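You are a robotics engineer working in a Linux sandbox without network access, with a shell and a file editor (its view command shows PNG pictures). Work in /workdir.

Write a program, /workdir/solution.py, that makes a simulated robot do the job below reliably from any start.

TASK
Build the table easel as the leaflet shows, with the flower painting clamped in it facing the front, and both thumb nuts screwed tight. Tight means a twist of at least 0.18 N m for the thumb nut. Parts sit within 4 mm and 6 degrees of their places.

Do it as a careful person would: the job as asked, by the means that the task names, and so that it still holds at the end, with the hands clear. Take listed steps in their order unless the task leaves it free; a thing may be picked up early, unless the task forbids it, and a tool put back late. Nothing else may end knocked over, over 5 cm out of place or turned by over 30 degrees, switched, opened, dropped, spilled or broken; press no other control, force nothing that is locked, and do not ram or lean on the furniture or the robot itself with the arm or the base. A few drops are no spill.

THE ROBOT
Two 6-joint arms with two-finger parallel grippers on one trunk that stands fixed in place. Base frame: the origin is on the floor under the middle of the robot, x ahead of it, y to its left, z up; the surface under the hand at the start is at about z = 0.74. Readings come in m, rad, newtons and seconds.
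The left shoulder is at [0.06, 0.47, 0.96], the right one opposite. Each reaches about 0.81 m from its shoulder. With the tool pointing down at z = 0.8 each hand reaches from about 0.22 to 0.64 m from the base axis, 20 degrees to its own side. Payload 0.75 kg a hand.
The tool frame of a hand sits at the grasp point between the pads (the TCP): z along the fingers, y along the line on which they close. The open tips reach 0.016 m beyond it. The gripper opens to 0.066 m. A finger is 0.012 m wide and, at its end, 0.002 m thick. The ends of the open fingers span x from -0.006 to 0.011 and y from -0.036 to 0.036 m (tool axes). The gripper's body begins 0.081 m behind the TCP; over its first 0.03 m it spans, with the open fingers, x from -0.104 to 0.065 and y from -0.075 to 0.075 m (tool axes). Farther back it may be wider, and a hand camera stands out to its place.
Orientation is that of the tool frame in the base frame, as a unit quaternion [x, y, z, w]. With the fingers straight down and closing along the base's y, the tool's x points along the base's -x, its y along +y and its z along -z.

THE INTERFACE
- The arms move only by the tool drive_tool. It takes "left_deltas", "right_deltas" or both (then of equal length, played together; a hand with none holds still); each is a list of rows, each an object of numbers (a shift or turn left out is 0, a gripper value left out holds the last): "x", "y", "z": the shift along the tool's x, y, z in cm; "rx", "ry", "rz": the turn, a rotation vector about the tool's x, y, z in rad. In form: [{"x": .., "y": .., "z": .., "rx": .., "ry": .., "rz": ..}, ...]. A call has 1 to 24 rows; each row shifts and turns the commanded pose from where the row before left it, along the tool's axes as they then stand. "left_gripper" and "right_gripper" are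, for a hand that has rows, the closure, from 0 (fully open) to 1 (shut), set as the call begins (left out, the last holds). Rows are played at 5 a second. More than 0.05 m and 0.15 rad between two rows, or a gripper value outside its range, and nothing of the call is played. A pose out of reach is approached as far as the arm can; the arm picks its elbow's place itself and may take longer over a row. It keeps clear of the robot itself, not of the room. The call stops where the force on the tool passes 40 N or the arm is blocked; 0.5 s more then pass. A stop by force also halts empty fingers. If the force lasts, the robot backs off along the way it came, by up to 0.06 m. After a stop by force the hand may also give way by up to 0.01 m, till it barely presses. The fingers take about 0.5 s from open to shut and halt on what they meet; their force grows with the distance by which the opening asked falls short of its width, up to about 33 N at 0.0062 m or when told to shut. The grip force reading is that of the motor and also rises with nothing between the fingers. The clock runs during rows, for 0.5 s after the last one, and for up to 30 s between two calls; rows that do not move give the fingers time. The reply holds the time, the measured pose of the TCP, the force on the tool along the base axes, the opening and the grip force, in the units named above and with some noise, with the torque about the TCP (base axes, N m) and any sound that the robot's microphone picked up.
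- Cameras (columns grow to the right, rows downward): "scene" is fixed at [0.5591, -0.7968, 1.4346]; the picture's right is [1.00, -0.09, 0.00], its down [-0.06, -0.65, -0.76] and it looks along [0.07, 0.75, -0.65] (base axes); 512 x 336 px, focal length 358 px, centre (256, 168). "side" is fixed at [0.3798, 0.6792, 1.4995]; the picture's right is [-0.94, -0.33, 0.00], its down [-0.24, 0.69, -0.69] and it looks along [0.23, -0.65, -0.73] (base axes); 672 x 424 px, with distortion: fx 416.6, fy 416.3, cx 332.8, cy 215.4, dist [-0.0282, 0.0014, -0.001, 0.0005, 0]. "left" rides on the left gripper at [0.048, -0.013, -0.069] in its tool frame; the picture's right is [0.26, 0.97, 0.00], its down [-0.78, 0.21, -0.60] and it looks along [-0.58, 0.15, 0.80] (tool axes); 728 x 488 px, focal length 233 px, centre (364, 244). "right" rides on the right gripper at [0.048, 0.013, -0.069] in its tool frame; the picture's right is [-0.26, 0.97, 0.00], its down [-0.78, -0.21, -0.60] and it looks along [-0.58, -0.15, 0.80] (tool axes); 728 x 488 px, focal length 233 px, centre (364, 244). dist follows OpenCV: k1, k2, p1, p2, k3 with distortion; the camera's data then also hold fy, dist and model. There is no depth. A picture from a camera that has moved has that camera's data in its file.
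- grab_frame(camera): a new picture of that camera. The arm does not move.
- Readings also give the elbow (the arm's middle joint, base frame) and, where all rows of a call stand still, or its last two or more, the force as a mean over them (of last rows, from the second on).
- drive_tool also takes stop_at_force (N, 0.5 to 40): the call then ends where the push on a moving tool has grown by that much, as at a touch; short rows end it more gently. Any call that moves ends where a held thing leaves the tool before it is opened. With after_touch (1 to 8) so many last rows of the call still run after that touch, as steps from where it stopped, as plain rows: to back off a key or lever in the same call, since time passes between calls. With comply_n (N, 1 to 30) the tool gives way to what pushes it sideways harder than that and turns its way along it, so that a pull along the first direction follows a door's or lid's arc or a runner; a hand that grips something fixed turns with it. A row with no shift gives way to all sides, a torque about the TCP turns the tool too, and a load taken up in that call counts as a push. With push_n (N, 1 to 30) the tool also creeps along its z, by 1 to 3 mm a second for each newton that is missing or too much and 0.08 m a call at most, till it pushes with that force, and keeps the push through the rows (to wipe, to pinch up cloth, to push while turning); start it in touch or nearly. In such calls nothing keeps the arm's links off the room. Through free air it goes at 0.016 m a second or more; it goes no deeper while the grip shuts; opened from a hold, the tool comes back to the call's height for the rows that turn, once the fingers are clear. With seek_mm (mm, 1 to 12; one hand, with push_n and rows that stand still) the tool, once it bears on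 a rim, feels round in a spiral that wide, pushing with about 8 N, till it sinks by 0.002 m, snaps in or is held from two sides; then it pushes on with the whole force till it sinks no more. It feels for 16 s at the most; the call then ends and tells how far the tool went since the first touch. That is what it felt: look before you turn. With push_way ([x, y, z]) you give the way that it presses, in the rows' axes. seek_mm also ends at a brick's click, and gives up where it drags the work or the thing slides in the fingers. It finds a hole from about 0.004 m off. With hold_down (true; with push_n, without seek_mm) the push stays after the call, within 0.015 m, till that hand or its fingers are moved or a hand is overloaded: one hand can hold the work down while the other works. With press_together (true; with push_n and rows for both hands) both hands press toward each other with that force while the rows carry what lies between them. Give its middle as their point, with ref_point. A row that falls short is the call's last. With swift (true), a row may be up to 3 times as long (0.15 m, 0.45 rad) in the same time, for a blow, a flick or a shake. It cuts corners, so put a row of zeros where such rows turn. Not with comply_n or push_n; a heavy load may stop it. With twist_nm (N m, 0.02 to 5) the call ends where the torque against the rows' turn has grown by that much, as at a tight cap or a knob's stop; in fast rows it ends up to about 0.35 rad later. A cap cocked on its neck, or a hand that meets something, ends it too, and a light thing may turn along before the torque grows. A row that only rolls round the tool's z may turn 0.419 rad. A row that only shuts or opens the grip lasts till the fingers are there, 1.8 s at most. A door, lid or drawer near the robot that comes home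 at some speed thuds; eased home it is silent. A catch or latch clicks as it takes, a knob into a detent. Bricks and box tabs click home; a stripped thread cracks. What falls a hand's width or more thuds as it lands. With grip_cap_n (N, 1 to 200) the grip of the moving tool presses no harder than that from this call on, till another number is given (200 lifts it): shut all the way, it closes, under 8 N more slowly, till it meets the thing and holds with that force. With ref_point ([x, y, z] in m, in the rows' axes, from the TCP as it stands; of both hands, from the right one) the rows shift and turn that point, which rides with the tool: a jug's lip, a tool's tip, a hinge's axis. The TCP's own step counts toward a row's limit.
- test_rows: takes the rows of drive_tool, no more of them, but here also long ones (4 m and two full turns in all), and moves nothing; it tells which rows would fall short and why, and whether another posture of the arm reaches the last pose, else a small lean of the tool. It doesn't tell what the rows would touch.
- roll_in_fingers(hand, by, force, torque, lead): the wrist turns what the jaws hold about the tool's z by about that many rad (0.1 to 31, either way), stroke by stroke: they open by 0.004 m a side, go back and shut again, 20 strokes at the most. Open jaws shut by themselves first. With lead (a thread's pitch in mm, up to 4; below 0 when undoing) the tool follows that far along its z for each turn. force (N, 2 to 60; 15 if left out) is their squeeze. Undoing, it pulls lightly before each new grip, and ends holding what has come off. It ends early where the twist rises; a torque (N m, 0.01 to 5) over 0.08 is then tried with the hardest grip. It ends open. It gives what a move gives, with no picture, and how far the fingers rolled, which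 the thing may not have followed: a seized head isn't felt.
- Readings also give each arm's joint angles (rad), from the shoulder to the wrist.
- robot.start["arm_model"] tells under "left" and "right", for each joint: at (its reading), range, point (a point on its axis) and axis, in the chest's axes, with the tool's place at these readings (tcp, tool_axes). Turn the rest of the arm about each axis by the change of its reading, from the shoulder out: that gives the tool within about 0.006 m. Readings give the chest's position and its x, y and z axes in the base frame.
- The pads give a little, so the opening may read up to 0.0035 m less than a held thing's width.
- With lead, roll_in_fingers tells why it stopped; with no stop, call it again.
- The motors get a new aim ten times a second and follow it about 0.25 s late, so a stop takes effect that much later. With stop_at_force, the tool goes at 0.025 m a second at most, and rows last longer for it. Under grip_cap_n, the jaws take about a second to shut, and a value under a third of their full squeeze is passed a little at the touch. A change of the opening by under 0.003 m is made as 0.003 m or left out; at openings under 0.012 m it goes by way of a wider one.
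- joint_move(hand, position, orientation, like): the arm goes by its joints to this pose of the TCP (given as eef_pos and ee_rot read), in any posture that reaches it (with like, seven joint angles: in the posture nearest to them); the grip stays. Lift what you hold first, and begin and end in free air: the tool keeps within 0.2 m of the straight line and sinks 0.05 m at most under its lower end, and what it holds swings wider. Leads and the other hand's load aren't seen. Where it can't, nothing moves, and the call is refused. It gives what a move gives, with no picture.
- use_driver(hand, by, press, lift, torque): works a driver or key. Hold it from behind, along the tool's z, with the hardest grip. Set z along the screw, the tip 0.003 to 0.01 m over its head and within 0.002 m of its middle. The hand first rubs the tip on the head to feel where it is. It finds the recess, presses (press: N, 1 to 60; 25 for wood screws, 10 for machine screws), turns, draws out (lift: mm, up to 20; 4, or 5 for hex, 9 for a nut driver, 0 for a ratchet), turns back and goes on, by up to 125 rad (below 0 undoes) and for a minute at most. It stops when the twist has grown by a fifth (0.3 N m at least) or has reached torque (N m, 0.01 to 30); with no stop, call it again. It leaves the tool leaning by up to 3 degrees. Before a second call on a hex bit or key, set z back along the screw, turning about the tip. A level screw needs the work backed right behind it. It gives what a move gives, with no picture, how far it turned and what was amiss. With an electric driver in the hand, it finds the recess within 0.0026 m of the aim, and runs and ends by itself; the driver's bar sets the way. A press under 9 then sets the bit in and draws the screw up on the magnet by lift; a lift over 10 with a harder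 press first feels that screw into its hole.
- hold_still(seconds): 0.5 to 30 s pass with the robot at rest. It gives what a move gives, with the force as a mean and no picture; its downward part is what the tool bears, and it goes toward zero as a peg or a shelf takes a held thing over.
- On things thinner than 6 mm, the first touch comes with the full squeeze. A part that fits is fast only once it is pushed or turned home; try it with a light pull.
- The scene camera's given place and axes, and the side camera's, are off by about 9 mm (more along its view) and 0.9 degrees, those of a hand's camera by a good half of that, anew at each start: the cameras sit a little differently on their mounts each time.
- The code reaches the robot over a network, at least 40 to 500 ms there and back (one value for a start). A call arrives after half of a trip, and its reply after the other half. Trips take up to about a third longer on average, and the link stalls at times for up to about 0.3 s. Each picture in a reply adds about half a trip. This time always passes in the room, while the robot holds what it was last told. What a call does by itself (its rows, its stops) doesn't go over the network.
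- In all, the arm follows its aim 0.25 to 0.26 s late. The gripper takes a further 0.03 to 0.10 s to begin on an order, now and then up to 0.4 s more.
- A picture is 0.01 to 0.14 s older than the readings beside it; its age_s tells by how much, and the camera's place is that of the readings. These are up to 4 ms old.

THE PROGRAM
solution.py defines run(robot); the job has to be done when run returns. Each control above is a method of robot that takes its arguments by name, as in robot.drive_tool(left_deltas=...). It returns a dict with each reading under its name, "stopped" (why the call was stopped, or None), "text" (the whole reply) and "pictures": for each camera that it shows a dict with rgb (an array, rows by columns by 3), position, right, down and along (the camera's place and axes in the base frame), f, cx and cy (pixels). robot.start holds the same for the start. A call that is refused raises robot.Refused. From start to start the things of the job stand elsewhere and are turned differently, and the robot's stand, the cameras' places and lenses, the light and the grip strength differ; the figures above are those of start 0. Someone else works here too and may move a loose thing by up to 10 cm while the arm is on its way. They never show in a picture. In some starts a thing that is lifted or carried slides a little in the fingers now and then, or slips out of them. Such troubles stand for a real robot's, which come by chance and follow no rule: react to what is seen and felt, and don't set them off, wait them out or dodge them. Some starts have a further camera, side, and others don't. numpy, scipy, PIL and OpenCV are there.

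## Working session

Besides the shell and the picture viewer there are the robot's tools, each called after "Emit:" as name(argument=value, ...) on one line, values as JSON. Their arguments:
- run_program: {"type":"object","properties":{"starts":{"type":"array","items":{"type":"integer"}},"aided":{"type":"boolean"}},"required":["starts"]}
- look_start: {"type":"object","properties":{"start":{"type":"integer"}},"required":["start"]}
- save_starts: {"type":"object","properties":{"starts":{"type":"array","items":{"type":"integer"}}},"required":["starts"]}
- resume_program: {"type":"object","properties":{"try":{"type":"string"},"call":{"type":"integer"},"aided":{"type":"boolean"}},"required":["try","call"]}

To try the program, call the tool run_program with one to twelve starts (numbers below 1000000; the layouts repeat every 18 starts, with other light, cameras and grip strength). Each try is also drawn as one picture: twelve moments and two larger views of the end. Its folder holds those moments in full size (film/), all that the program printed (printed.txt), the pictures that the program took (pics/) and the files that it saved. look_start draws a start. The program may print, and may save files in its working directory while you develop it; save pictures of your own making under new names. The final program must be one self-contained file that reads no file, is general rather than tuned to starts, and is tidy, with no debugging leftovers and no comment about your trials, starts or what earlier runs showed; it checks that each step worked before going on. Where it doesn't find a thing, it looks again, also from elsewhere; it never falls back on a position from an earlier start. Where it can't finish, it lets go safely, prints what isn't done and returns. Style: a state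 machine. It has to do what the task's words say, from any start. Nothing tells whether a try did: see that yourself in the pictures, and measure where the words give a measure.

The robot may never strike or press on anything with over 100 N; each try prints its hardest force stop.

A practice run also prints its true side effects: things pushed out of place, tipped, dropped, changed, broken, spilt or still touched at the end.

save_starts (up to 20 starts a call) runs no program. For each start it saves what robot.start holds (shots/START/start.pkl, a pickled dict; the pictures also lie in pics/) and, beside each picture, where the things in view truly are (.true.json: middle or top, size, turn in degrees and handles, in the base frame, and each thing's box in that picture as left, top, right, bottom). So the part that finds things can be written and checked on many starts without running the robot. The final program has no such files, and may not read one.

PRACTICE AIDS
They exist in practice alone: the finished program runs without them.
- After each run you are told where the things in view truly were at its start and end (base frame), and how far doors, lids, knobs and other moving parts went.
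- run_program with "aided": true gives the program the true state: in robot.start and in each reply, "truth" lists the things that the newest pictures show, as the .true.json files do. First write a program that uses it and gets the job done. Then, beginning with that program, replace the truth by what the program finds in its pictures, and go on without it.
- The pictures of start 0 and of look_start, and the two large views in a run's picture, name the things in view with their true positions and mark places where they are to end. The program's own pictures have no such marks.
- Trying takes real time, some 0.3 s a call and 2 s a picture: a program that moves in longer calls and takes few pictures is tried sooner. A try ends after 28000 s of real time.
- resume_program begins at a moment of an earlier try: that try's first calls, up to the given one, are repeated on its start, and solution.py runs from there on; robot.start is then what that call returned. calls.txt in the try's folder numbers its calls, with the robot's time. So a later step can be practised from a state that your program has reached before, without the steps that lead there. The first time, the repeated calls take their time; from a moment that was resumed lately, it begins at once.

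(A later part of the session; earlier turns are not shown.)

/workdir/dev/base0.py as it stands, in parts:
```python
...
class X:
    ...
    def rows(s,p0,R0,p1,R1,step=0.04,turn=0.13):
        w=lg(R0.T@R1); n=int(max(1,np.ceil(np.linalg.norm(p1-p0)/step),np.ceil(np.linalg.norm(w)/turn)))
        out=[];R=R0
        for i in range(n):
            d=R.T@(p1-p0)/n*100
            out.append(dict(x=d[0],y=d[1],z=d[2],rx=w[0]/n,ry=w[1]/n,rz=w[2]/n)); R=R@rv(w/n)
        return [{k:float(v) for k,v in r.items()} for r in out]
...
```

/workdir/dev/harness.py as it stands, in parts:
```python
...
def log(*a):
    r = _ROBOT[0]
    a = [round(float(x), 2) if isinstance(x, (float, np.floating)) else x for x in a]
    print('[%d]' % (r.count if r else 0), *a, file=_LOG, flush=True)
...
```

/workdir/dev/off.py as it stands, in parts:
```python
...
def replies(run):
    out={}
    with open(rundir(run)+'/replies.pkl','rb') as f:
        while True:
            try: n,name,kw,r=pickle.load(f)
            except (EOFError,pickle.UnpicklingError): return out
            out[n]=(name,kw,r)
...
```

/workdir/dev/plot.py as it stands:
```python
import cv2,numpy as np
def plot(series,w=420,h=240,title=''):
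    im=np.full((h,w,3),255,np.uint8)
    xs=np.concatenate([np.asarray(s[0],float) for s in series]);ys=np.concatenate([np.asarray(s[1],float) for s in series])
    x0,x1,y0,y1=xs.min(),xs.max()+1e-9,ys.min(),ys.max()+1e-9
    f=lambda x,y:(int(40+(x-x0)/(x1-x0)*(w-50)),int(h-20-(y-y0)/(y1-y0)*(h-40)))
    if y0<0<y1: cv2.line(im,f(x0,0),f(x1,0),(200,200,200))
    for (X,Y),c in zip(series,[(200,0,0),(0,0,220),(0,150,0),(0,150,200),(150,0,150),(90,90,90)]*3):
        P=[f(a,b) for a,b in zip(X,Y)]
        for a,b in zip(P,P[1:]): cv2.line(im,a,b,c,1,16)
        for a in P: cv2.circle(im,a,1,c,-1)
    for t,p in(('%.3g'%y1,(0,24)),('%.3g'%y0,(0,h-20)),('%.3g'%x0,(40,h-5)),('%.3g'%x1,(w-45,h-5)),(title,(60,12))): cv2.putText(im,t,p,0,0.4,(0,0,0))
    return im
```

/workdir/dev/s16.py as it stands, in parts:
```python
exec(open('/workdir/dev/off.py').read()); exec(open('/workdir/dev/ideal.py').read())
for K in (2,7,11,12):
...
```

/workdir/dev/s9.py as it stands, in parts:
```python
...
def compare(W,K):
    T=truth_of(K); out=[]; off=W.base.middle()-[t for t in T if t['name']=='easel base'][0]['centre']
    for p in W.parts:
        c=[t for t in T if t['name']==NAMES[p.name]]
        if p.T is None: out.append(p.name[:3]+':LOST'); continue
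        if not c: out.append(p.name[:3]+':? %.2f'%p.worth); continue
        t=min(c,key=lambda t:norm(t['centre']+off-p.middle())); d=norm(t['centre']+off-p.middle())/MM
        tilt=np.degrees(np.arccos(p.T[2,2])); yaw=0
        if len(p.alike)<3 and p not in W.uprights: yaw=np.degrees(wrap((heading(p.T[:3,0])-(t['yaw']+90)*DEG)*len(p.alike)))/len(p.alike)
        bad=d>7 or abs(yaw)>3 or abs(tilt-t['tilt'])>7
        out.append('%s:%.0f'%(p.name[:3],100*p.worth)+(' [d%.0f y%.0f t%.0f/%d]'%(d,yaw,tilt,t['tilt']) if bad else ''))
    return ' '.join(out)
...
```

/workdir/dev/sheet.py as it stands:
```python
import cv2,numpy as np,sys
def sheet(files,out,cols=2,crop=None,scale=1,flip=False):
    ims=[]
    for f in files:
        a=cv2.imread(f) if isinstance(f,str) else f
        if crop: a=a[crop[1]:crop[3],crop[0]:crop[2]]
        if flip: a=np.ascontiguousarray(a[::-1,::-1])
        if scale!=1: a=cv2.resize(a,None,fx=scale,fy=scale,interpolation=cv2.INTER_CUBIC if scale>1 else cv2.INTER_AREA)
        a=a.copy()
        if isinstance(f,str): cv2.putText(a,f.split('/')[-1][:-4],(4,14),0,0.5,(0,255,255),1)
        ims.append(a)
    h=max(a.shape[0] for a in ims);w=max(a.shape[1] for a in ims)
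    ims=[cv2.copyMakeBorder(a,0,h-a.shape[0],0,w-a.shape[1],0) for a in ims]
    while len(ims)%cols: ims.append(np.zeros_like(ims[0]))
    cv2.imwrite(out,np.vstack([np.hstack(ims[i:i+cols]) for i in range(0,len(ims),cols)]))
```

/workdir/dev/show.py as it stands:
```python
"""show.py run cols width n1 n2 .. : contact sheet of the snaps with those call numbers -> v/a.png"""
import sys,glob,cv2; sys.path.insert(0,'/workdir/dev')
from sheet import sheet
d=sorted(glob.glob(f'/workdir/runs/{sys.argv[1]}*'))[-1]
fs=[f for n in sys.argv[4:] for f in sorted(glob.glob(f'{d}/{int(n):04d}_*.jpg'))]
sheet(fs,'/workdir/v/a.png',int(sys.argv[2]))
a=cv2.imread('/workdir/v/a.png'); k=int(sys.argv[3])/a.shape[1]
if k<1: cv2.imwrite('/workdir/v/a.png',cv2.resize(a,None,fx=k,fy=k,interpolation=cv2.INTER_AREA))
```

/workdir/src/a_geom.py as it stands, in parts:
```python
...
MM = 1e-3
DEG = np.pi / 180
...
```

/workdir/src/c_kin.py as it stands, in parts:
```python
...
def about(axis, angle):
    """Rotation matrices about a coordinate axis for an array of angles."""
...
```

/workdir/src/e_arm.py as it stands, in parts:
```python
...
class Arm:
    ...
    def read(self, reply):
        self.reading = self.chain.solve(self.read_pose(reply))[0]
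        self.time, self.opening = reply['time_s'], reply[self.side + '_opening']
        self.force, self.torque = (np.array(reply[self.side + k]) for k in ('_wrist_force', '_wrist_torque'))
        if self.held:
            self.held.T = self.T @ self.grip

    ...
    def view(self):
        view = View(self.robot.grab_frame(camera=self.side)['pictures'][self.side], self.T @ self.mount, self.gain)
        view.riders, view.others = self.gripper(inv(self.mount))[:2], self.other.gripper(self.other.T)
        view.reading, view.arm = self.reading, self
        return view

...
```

View /workdir/runs/039_start2/film.png

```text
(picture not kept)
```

```bash
cd /workdir; cp -r src src_v1; grep "== \|TROUBLE" runs/039_start2/log.txt | awk '{printf "%s %s ", $3, $4}' | sed 's/t=//g' | fold -w 200; echo; grep -B14 TROUBLE runs/039_start2/log.txt | cut -c1-150 | sed 's/  */ /g'; tail -3 runs/039_start2/log.txt
```

```text
survey0 0 choose0 195 draw_base0 195 choose0 284 spot0 284 choose0 295 take0 295 carry0 317 align0 341 enter0 344 insert0 360 release0 376 check0 381 choose1 400 spot1 400 choose1 413 take1 413 carry1
 444 align1 469 enter1 478 insert1 490 release1 511 check1 516 choose2 540 spot2 540 choose2 556 take2 556 carry2 585 align2 612 enter2 616 insert2 631 release2 641 check2 645 choose3 668 spot3 668 ch
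oose3 684 take3 684 carry3 713 align3 739 enter3 744 insert3 751 release3 761 check3 766 choose4 787 spot4 787 choose4 796 take4 796 carry4 823 align4 850 enter4 857 insert4 872 release4 909 check4 91
3 choose5 929 spot5 929 choose5 940 take5 940 carry5 979 align5 1011 enter5 1015 insert5 1022 release5 1026 check5 1031 choose6 1066 spot6 1066 choose6 1076 take6 1076 carry6 1104 align6 1125 enter6 1
131 insert6 1147 release6 1158 check6 1162 choose7 1185 press_pin7 1185 choose7 1214 press_pin7 1214 choose7 1274 spot7 1274 choose7 1284 take7 1284 carry7 1310 align7 1330 enter7 1333 insert7 1341 re
lease7 1355 check7 1360 choose8 1376 spot8 1376 choose8 1386 take8 1386 carry8 1413 align8 1434 enter8 1441 insert8 1446 release8 1452 check8 1456 choose9 1470 press_pin9 1470 choose9 1498 press_pin9 
1498 choose9 1557 grip_nut9 1557 choose9 1850 press_pin9 1850 choose9 1877 press_pin9 1877 choose9 1930 grip_nut9 1930 choose9 2000 spot9 2000 choose9 2011 take9 2011 carry9 2034 align9 2055 enter9 20
62 insert9 2069 release9 2075 check9 2080 choose10 2095 grip_nut10 2095 choose10 2222 press_pin10 2222 choose10 2250 press_pin10 2250 choose10 2306 grip_nut10 2306 choose10 2583 press_pin10 2583 choos
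e10 2608 press_pin10 2608 choose10 2661 grip_nut10 2661 choose10 2823 inspect10 2823 press_pin10 2823 choose10 2851 press_pin10 2851 the stop recover10 2889 choose10 2899 press_pin10 2899 the stop rec
over10 2928 choose10 2942 press_pin10 2942 choose10 2987 press_pin10 2987 choose10 3031 inspect10 3031 
[1316] == choose10 t=2851
[1316] == press_pin10 t=2851
[1316] poke 1 left 3.26 [ 0.2 0.8 -0.5 0.2 0.4 0.9 0.9 -0.3 -0.1]
[1322] locate stop pin 1 0.34 44 [-0.4 -0.6 3.5 0.7 -0.9 -0. ]
[1324] locate stop pin 1 0.17 37 [-0.5 -0.3 0.3 0.4 -0.7 0. ]
[1325] poke 11 [-11.5 0.2 -1. ]
[1326] poke 8 [-7.7 -0. -0.9]
[1327] poke 6 [-6.2 0.1 -0.1]
[1328] poke 4 [-3.9 1.1 -1.3]
[1329] poke 2 [-3.5 -0.2 -0.1]
[1330] poke 0 [-3.1 -1.8 -0.5]
[1331] poke -2 [-2.9 -2. -0.3]
[1332] poke -3 [-2.8 -3.1 -1.1]
[1334] locate stop pin 1 0.28 43 [-0.5 -0.6 3.1 0.7 -0.9 -0. ]
[1334] TROUBLE the stop pin does not go home
--
[1340] == choose10 t=2899
[1340] == press_pin10 t=2899
[1340] poke 1 left 2.93 [ 0.1 0.5 -0.9 0.3 0.8 0.5 1. -0.3 -0. ]
[1345] locate stop pin 1 0.41 26 [-0.2 -0.4 -0.1 0.2 -0.4 -0.2]
[1349] locate stop pin 1 0.29 21 [-0.1 0.1 -1.1 0.2 -0.3 -0. ]
[1350] poke 11 [-10.2 -0.3 -0.5]
[1351] poke 8 [-7.8 -0.8 1. ]
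[1352] poke 6 [-5.7 -0.9 0.7]
[1353] poke 4 [-4.2 -0.4 -0.4]
[1354] poke 2 [-4.1 -0.3 -0.5]
[1355] poke 0 [-3.9 -1.2 -0.1]
[1356] poke -2 [-3.7 -1.8 -0.4]
[1357] poke -3 [-3.5 -1.8 -0.6]
[1359] locate stop pin 1 0.3 37 [-0.4 -0.8 2.8 1. -0.5 0. ]
[1359] TROUBLE the stop pin does not go home
[1412] locate thumb nut 1 0.17 4 [ 0.   0.1  0.6  0.  -0.  -0. ]
[1412] locate thumb nut -1 0.0 0 [-0.  0. -0. -0.  0. -0.]
[1414] END None setbacks 2 t=3061 cpu 143
```

```bash
cd /workdir && cat > dev/pk.py <<'E'
import sys,re
for f in sys.argv[1:]:
    L=open(f+'/log.txt').read().split('\n'); print(f)
    for i,l in enumerate(L):
        if '== press_pin' in l:
            t=l.split('t=')[1]; j=i+1; loc=[];pk=[];head=''
            while j<len(L) and '== ' not in L[j]:
                w=L[j].replace('[',' ').replace(']',' ').split()
                if len(w)>1 and w[1]=='locate': loc.append('%s:%s'%(w[5],w[9]))
                elif '  poke' in L[j]: pk.append('%s/%s'%(w[2],w[3]))
                elif len(w)>1 and w[1]=='poke': head=' '.join(w[2:5])
                elif 'TROUBLE' in L[j]: head+=' TROUBLE'
                j+=1
            print(' ',l.split()[0],t,head,'|',*loc,'|',*pk[-3:])
E
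python dev/pk.py runs/039_start2 runs/039_start4 runs/039_start7
```

```text
runs/039_start2
  [563] 1185 -1 right 4.51 | 0.28:-1.5 0.16:-6.6 0.16:0.6 | 0/-1.8 -2/0. -3/1.6
  [582] 1214 1 left 3.61 | 0.21:-1.8 0.31:-2.2 0.18:-0.8 | 0/-1.3 -2/-0.6 -3/-0.4
  [714] 1470 -1 right 3.38 | 0.42:-2.1 0.14:-1.5 0.27:-2.3 | 0/-0.9 -2/0.3 -3/1.3
  [732] 1498 1 left 2.71 | 0.27:0.5 0.29:-0.9 0.27:0.5 | 0/-0.4 -2/0.2 -3/0.3
  [856] 1850 -1 right 4.71 | 0.21:1.6 0.05:-0.1 0.0:-0. | 2/-1.8 0/-0.1 -2/1.1
  [873] 1877 1 left 3.28 | 0.33:1.2 0.13:0.9 0.3:2.3 | 0/-1.6 -2/-1.4 -3/-1.2
  [1028] 2222 -1 right 4.81 | 0.31:2.5 0.14:0.8 0.0:-0. | 2/-2.1 0/0.3 -2/1.7
  [1046] 2250 1 left 3.52 | 0.21:1.1 0.14:2.2 0.12:-0.1 | 0/-1.9 -2/-1.6 -3/-1.3
  [1193] 2583 -1 right 4.62 | 0.21:0.3 0.21:1.3 0.16:0.8 | 2/-1.8 0/0.7 -2/2.6
  [1209] 2608 1 left 3.38 | 0.31:1.8 0.16:3.1 0.3:1.2 | 0/-1.2 -2/-0.7 -3/-0.3
  [1298] 2823 -1 right 4.59 | 0.23:1.2 0.26:0.8 0.21:0.3 | 2/-2. 0/-0.5 -2/1.8
  [1316] 2851 1 left 3.26 TROUBLE | 0.34:3.5 0.17:0.3 0.28:3.1 | 0/-3.1 -2/-2.9 -3/-2.8
  [1340] 2899 1 left 2.93 TROUBLE | 0.41:-0.1 0.29:-1.1 0.3:2.8 | 0/-3.9 -2/-3.7 -3/-3.5
  [1366] 2942 1 right 3.4 | 0.0:-0. 0.0:0. 0.47:1.6 | 0/-2.1 -2/0.3 -3/0.2
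  [1388] 2987 -1 right 4.73 | 0.44:3.6 0.56:4.6 0.41:4.2 | 2/-2.1 0/0.9 -2/2.1
runs/039_start4
  [690] 1291 1 right 3.12 | 0.26:-0.9 0.1:0.5 0.22:1.4 | 0/-1.2 -2/0.2 -3/0.7
  [709] 1321 -1 right 1.58 | 0.55:-2.6 0.33:-0.1 0.19:0.3 | 0/-0.8 -2/0. -3/0.1
  [847] 1657 1 right 4.09 | 0.3:-1. 0.33:-2.1 0.38:-1.8 | 2/-1.8 0/-0.3 -2/1.2
  [865] 1685 -1 right 2.59 | 0.47:-2.7 0.47:0. 0.05:-1.3 | 0/0.1 -2/0.7 -3/1.6
  [995] 1965 1 right 3.15 | 0.17:0.7 0.2:0.8 0.23:-2.5 | 2/-1.3 0/0.6 -2/1.8
  [1015] 1997 -1 right 1.44 | 0.64:-2.8 0.18:0.1 0.33:-2.6 | 0/-0.1 -2/0.3 -3/1.5
  [1154] 2341 1 right 3.24 | 0.29:-3.3 0.4:-5.6 0.35:1.1 | 0/-0.7 -2/0.3 -3/0.5
  [1173] 2375 -1 right 3.13 | 0.64:-3.4 0.17:0.2 0.64:-3.1 | 0/-0.1 -2/0.9 -3/1.3
  [1234] 2513 1 right 2.92 | 0.27:-2.8 0.11:-2.7 0.35:1.8 | 0/0.5 -2/0.5 -3/0.7
  [1254] 2548 -1 right 3.1 | 0.36:-3.2 0.25:-4.1 0.67:-3.7 | 0/0. -2/0.3 -3/1.3
runs/039_start7
  [586] 1115 -1 right 4.33 | 0.1:1.4 0.23:0.5 0.56:-3. | 0/-0.1 -2/0.8 -3/1.7
  [606] 1149 1 right 3.98 TROUBLE | |
  [612] 1162 1 right 4.35 | 0.51:1.6 0.12:-3.7 0.0:-0. | 0/-0.2 -2/0.8 -3/0.9
  [740] 1402 -1 right 3.69 | 0.28:-0. 0.16:1.2 0.28:0.3 | 2/-2.1 0/-1. -2/1.1
  [756] 1426 1 right 2.06 TROUBLE | |
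  [765] 1448 1 right 4.66 | 0.17:-2.6 0.13:-3.2 0.21:-3.1 | 0/-1.1 -2/0.7 -3/0.9
  [876] 1759 -1 right 3.27 | 0.37:0.8 0.18:0.9 0.31:1. | 0/-0.7 -2/0.8 -3/1.1
  [894] 1786 1 right 2.44 | 0.24:-1.8 0.37:-1.2 0.29:-2.2 | 0/-0.2 -2/0.8 -3/1.8
  [997] 2031 -1 right 3.8 | 0.25:5.1 0.19:7.2 0.18:-2.4 | 0/-1.6 -2/0.9 -3/1.1
  [1015] 2060 1 right 4.05 | 0.15:2.2 0.09:1.3 0.0:0. | 0/-0.1 -2/0.6 -3/0.7
```

```bash
cd /workdir && grep -B6 TROUBLE runs/039_start7/log.txt | cut -c1-170 | sed 's/  */ /g'; ls runs/039_start7 | grep "reach\|spot" | tail -8 | tr '\n' ' '
```

```text
[602] poke -2 [ 0.8 0.4 -0. ]
[603] poke -3 [ 1.7 1.5 -0.6]
[605] locate stop pin -1 0.56 15 [-0.2 0.5 -3. -0.4 -0.5 -0.1]
[606] == choose7 t=1149
[606] == press_pin7 t=1149
[606] poke 1 right 3.98 [ 0.1 -0.5 -0.9 -0.3 0.8 -0.5 1. 0.3 -0. ]
[607] TROUBLE the right arm finds no free way
--
[752] poke 0 [-1. 0.7 -0.2]
[753] poke -2 [1.1 1.4 0.1]
[755] locate stop pin -1 0.28 51 [-0.2 0.1 0.3 -0.2 -0.4 0.1]
[756] == choose9 t=1426
[756] == press_pin9 t=1426
[756] poke 1 right 2.06 [ 0.1 -0.5 -0.9 -0.3 0.8 -0.5 1. 0.3 -0. ]
[757] TROUBLE the right arm finds no free way
--
[969] == spot9 t=1968
[973] spot thumb nut 0.73 [ 0. -0.2 -0.3] 0.78
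[974] == choose9 t=1978
[974] plan thumb nut right 1.11 inf 0 [ 0. 0. 11.] [ 0.1 0.7 0.7 1. -0.2 -0. 0.1 0.7 -0.7]
[974] == take9 t=1978
[978] reach thumb nut 0.23 [ 1.3 -4.5 6.3] [ 4.4 -3.7 8.6 -1.2 -1.7 0.5]
[978] TROUBLE the thumb nut is no longer where it was
--
[981] == spot9 t=1996
[985] spot thumb nut 0.79 [-1.5 4.7 -5.9] 1.09
[986] == choose9 t=2005
[986] plan thumb nut right 1.0 inf 0 [ 0. 0. 11.] [ 0.3 -0.5 -0.8 -0.9 -0.5 -0. -0.4 0.7 -0.6]
[986] == take9 t=2005
[990] reach thumb nut 0.32 [ 0.7 -2.1 -6. ] [ 1.8 -1.8 -3.4 -2.9 -2. -0.4]
[990] TROUBLE the thumb nut is no longer where it was
--
[1030] poke -3 [ 0.7 0.5 -0.1]
[1032] locate stop pin 1 0.0 0 [ 0. 0. 0. -0. 0. -0.]
[1036] == choose9 t=2108
[1036] plan thumb nut right 1.39 inf 0 [ 0. 0. 11.] [ 0.4 -0.5 -0.8 -0.8 -0.6 -0. -0.5 0.6 -0.6]
[1036] == take9 t=2108
[1040] reach thumb nut 0.24 [ 1.4 -3.1 -5.6] [ 0.3 -4. -3.4 -1.7 -0.4 -0.4]
[1040] TROUBLE the thumb nut is no longer where it was
0696_reach.jpg 0698_reach.jpg 0973_spot.jpg 0978_reach.jpg 0985_spot.jpg 0990_reach.jpg 0996_spot.jpg 1040_reach.jpg 
```

```bash
cd /workdir && python dev/show.py 039_start7 2 1400 973 978 990 1040
```

```text
(no output)
```

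View /workdir/v/a.png

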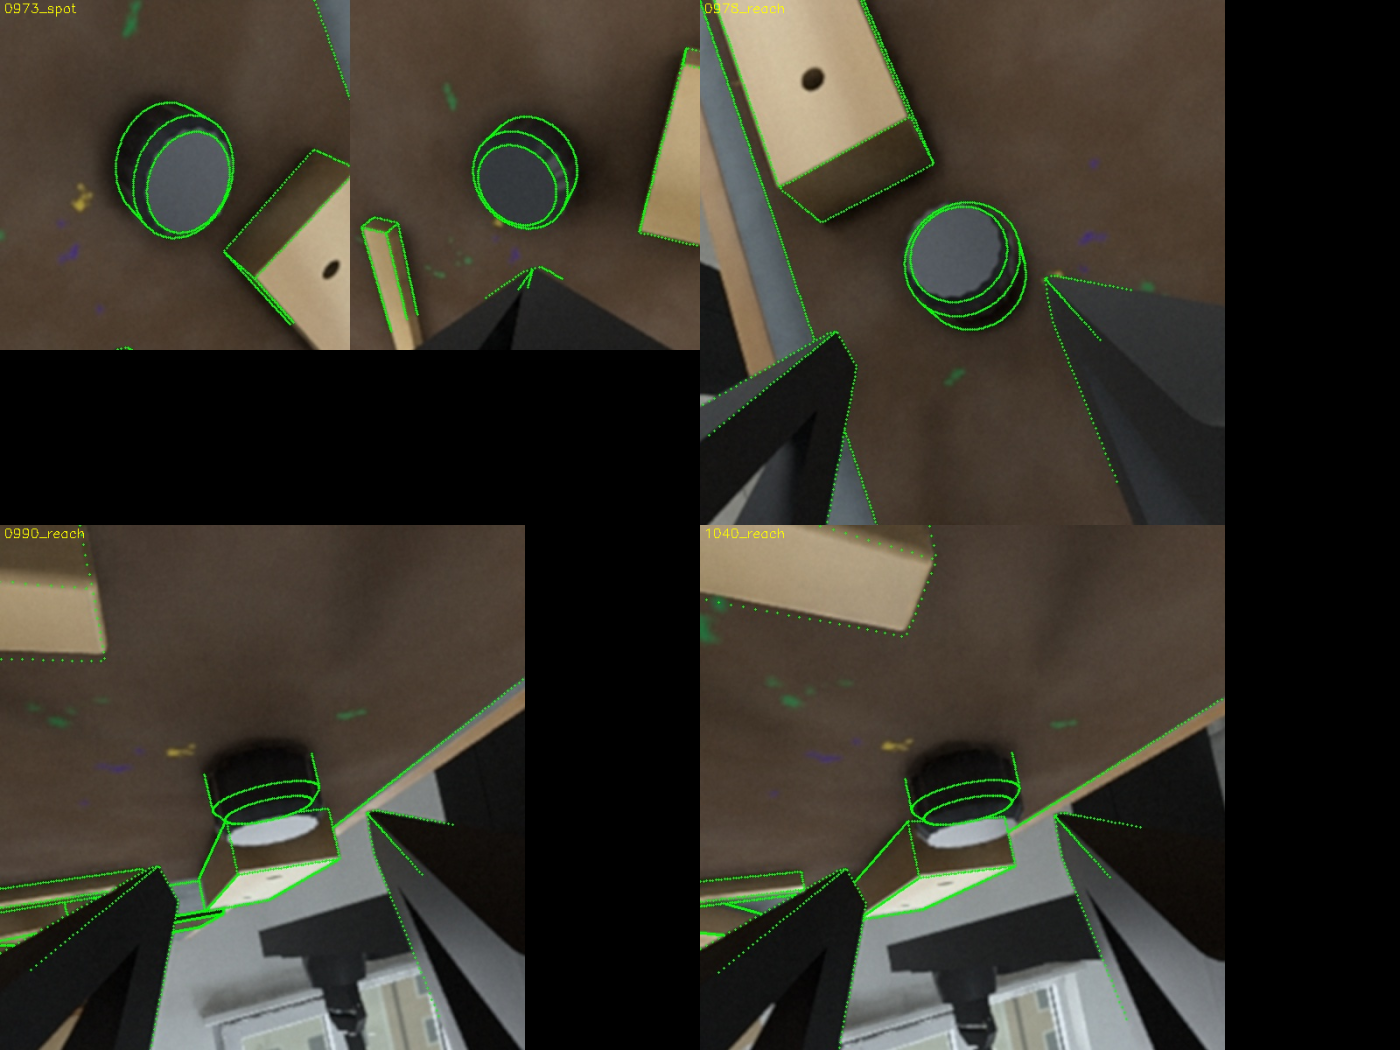

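```bash
cd /workdir && cat > dev/creep.py <<'E'
exec(open('/workdir/dev/off.py').read())
for run in sys.argv[1:]:
    R=replies(run); t=0; rows={1:[],-1:[]}; ups=None; base=None
    for n,(name,kw,r) in R.items():
        t=r.get('time_s',t); T=r.get('truth') if name=='grab_frame' else None
        if not T: continue
        T=T['things'] if isinstance(T,dict) else T
        b=[x for x in T if x['name']=='easel base']
        if not b: continue
        b=b[0]; Rz=about(2,(b['yaw']+90)*DEG)
        for x in T:
            if x['name']=='stop pin' and abs(x['centre'][2]-0.815)<0.003:
                d=(np.array(x['centre'])-b['centre'])@Rz/MM
                if abs(d[0])<25: rows[int(np.sign(d[1]))].append((n,t,-(d[0]-5)-6))
    for s in rows:
        out=[];last=-99
        for n,t,d in rows[s]:
            if t-last>25: out.append([t,[]]); last=t
            out[-1][1].append(d)
        print(run,s,' '.join('%d:%.1f'%(t,np.mean(d)) for t,d in out))
E
python dev/creep.py 039_start2 039_start4
```

```text
039_start2 1 616:12.1 645:-0.3 676:-0.3 703:-0.3 739:-0.3 766:-0.1 791:-0.1 850:-0.1 894:0.6 936:1.2 1011:1.4 1047:2.1 1125:2.1 1153:2.1 1197:2.1 1245:1.7 1279:1.1 1330:1.4 1360:2.0 1386:2.0 1413:2.0 1441:2.0 1482:2.0 1527:1.7 1576:1.1 1637:2.0 1680:2.0 1717:2.0 1762:2.0 1808:2.9 1862:2.9 1901:3.0 1941:3.2 1977:3.3 2005:3.3 2034:3.3 2062:3.3 2113:3.3 2165:3.3 2199:3.3 2235:3.3 2277:3.0 2322:2.4 2366:2.4 2401:2.0 2437:3.3 2473:3.3 2504:3.3 2542:3.3 2595:3.3 2632:3.3 2679:3.3 2733:4.2 2770:4.2 2802:4.6 2837:4.6 2875:4.4 2911:3.9 2942:3.3 2972:2.7 3006:1.6 3036:1.6
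039_start2 -1 744:11.1 791:3.9 850:3.7 894:3.2 936:3.9 1011:3.9 1047:3.9 1125:3.9 1153:3.9 1197:3.5 1245:2.7 1279:2.7 1330:2.7 1360:2.7 1386:2.7 1413:2.7 1441:2.7 1482:2.0 1527:0.5 1576:0.5 1637:0.5 1680:0.5 1717:0.5 1762:0.5 1808:0.5 1862:0.5 1901:0.5 1941:0.5 1977:0.5 2005:0.5 2034:0.5 2062:0.5 2113:0.5 2165:0.5 2199:0.5 2235:0.5 2277:0.5 2322:0.5 2366:0.5 2401:0.5 2437:0.5 2473:0.5 2504:0.5 2542:0.5 2595:0.5 2632:0.5 2679:0.5 2733:0.5 2770:0.5 2802:0.5 2837:0.5 2875:0.5 2911:0.5 2942:0.5 2972:0.7 3006:1.0 3036:1.0
039_start4 1 677:13.5 704:-0.3 735:-0.3 762:-0.3 790:0.3 816:0.9 844:0.9 870:0.9 899:0.9 932:0.3 977:0.9 1041:1.1 1068:1.8 1096:1.8 1140:1.8 1173:1.8 1199:1.8 1230:1.8 1260:1.8 1306:1.8 1333:1.8 1415:1.8 1471:1.8 1529:1.8 1574:1.8 1612:1.8 1673:1.8 1708:0.9 1737:0.9 1797:0.9 1829:0.9 1864:0.9 1896:0.9 1921:0.9 1952:0.9 1983:0.9 2011:1.4 2053:1.8 2110:1.8 2147:1.8 2181:1.8 2218:1.8 2254:1.8 2294:1.8 2362:1.4 2393:0.5 2428:0.5 2490:0.5 2533:0.2 2568:-0.1 2599:0.4
039_start4 -1 790:12.4 816:1.6 844:1.6 870:1.6 899:1.6 932:0.9 977:1.6 1041:1.6 1068:1.6 1096:1.6 1140:1.6 1173:1.9 1199:1.9 1230:1.9 1260:1.8 1306:1.9 1333:1.7 1415:1.6 1471:1.6 1529:1.6 1574:1.6 1612:1.6 1673:1.6 1708:0.6 1737:0.6 1797:0.6 1829:0.6 1864:0.6 1896:0.6 1921:0.6 1952:0.6 1983:0.6 2011:0.4 2053:0.2 2110:0.2 2147:0.2 2181:0.2 2218:0.2 2254:0.2 2294:0.2 2362:0.2 2393:-0.1 2428:-0.7 2490:-0.7 2533:-0.7 2568:-0.3 2599:0.4
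```

```bash
cd /workdir && ls runs/039_start2 | grep "poke\|inspect" | tr '\n' ' '; python dev/show.py 039_start2 3 1500 1322 1324 1345 1349 1304 1306
```

```text
0567_poke.jpg 0571_poke.jpg 0592_poke.jpg 0595_poke.jpg 0718_poke.jpg 0721_poke.jpg 0740_poke.jpg 0742_poke.jpg 0860_poke.jpg 0863_poke.jpg 0879_poke.jpg 0882_poke.jpg 1033_poke.jpg 1036_poke.jpg 1053_poke.jpg 1055_poke.jpg 1197_poke.jpg 1199_poke.jpg 1215_poke.jpg 1218_poke.jpg 1304_poke.jpg 1306_poke.jpg 1322_poke.jpg 1324_poke.jpg 1345_poke.jpg 1349_poke.jpg 1374_poke.jpg 1377_poke.jpg 1393_poke.jpg 1395_poke.jpg 1412_inspect.jpg cp_1298_inspect10@28231_3848_3889_10427_3846_-3924_10418.pkl cp_1406_inspect10@30311_3835_3891_10412_3811_-3936_10426.pkl 
```

View /workdir/v/a.png

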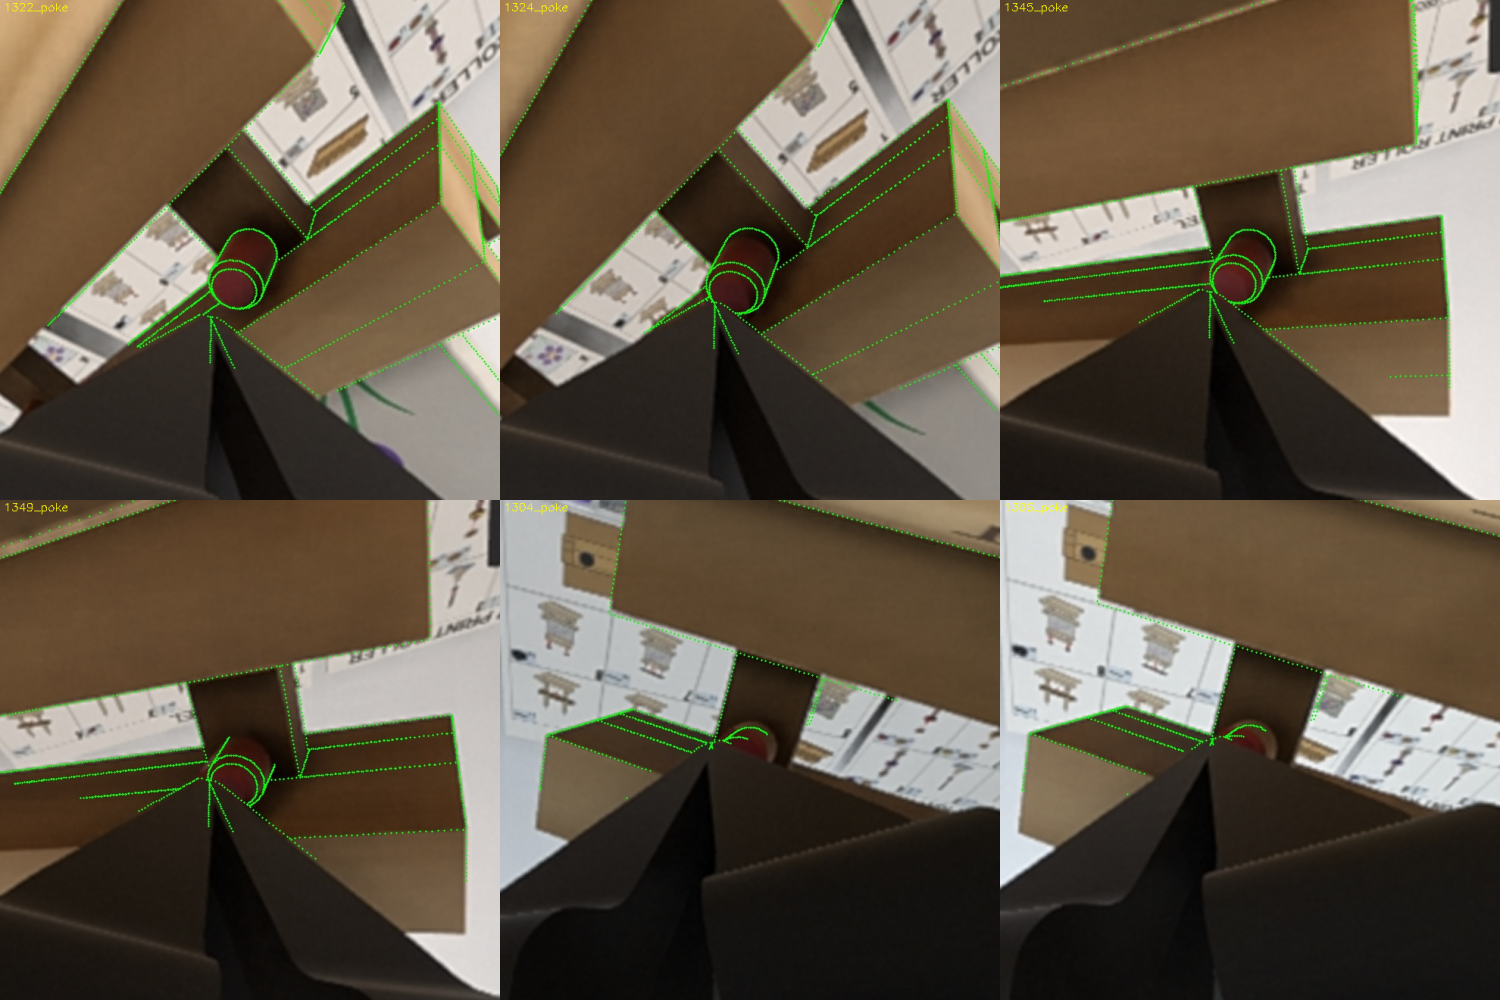

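```bash
cd /workdir && for k in 2 4; do awk '/== insert3/,/== choose4/' runs/039_start$k/log.txt | cut -c1-120 | sed 's/  */ /g'; done; grep "locate\|TROUBLE" runs/039_start4/log.txt | grep -v "pin\|nut" | cut -c1-120 | sed 's/  */ /g' | head -12
```

```text
[330] == insert3 t=751
[331] in 11.1 [ 0.1 -0.5 11.6 0.1 -0.3 -0. ] [-3.1 -3. 1.6]
[332] in 8.6 [-0.1 -0.4 8. 0.1 -0.3 -0. ] [-3.9 -3.1 1.4]
[333] in 5.0 [-0.1 -0.2 5.3 -0.4 0.3 -0.2] [-3.9 -4.1 3.2]
[335] see [ 0.1 -0.5 5.4 -0.5 0.1 -0.2] ba77/354 up85/200 up63/106 st54/43 st44/33 11.5
[336] in 2.4 [ 0.3 -0.2 2.1 0.2 -0.2 -0. ] [-4.4 -4.9 3.7]
[337] in -0.9 [ 0.4 -0.2 -0.5 -0.3 -0.3 -0. ] [-5.6 -5.2 3.6]
[338] in -3.0 [ 0.1 -0.5 -2.6 -0. 0.1 0.5] [-5.3 -5.7 3.4]
[339] == release3 t=761
[341] == check3 t=766
[343] locate stop pin -1 0.61 64 [-0.3 -0.3 2.3 0.3 -1.3 0.1]
[347] == choose4 t=787
[404] == insert3 t=802
[405] in 11.3 [-0.3 -0.2 10.8 -0. -0.2 -0. ] [-1. -3.3 2.3]
[406] in 7.8 [ 0.1 0.1 7.5 -0.1 -0.2 0. ] [-3. -4.3 2.1]
[407] in 4.5 [-0. 0.3 4.7 0. 0.2 0.1] [-2.4 -2.7 1. ]
[409] see [ 0.5 0.7 4.7 0. -0.2 0.1] ba80/339 up91/147 up62/173 st69/43 st40/41 11.6
[410] in 1.7 [ 0.3 0.5 1.5 -0.2 0.2 0.1] [-0.6 -1.9 2.3]
[411] in -1.5 [ 0.3 0.6 -0.6 0.2 -0.1 -0.2] [-4.7 -5. 4.3]
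[412] in -3.0 [ 0.3 0.5 -2.8 -0.1 0.2 -0. ] [-6.5 -4.9 3.2]
[413] == release3 t=811
[415] == check3 t=816
[417] locate stop pin -1 0.49 56 [-0. 0.5 -0.5 -0.4 -0.2 0.1]
[421] == choose4 t=835
[169] locate upright 1 0.91 314 [-0.1 -0.2 1.2 0.2 0.1 1.4]
[289] locate upright -1 0.88 253 [ 0.7 -1.5 -0.1 0.5 0.4 1.1]
[503] locate ledge 0 0.72 200 [-0.1 -1.6 -0.4 -0.1 1.7 -0.4]
[565] locate painting 0 0.59 239 [ 0.1 1. -1.2 0.1 -1.3 0.1]
[628] locate clamp 0 0.89 216 [-0.3 -0.3 -1.5 -0.2 2.2 -0.1]
[686] locate head rail 0 0.79 272 [-0. -0.2 -0.2 -0. 0.4 0.1]
[1281] locate painting 0 0.45 93 [-0.7 0.7 -1.1 -0.2 -1.6 0. ]
[1281] locate ledge 0 0.72 325 [ 0.5 0. -0.1 0.1 -1.4 0.2]
[1281] locate clamp 0 0.75 127 [-0.5 -0.1 -0.9 0.3 0.9 1.5]
[1281] locate upright 1 0.07 28 [-0. 0.1 -4. -0.6 -0.2 -0. ]
[1281] locate upright -1 0.05 9 [ 0.1 -0. -0. 0.1 0.3 0.1]
[1281] locate head rail 0 0.7 50 [0.7 0.2 0.4 0.1 0.2 0.4]
```

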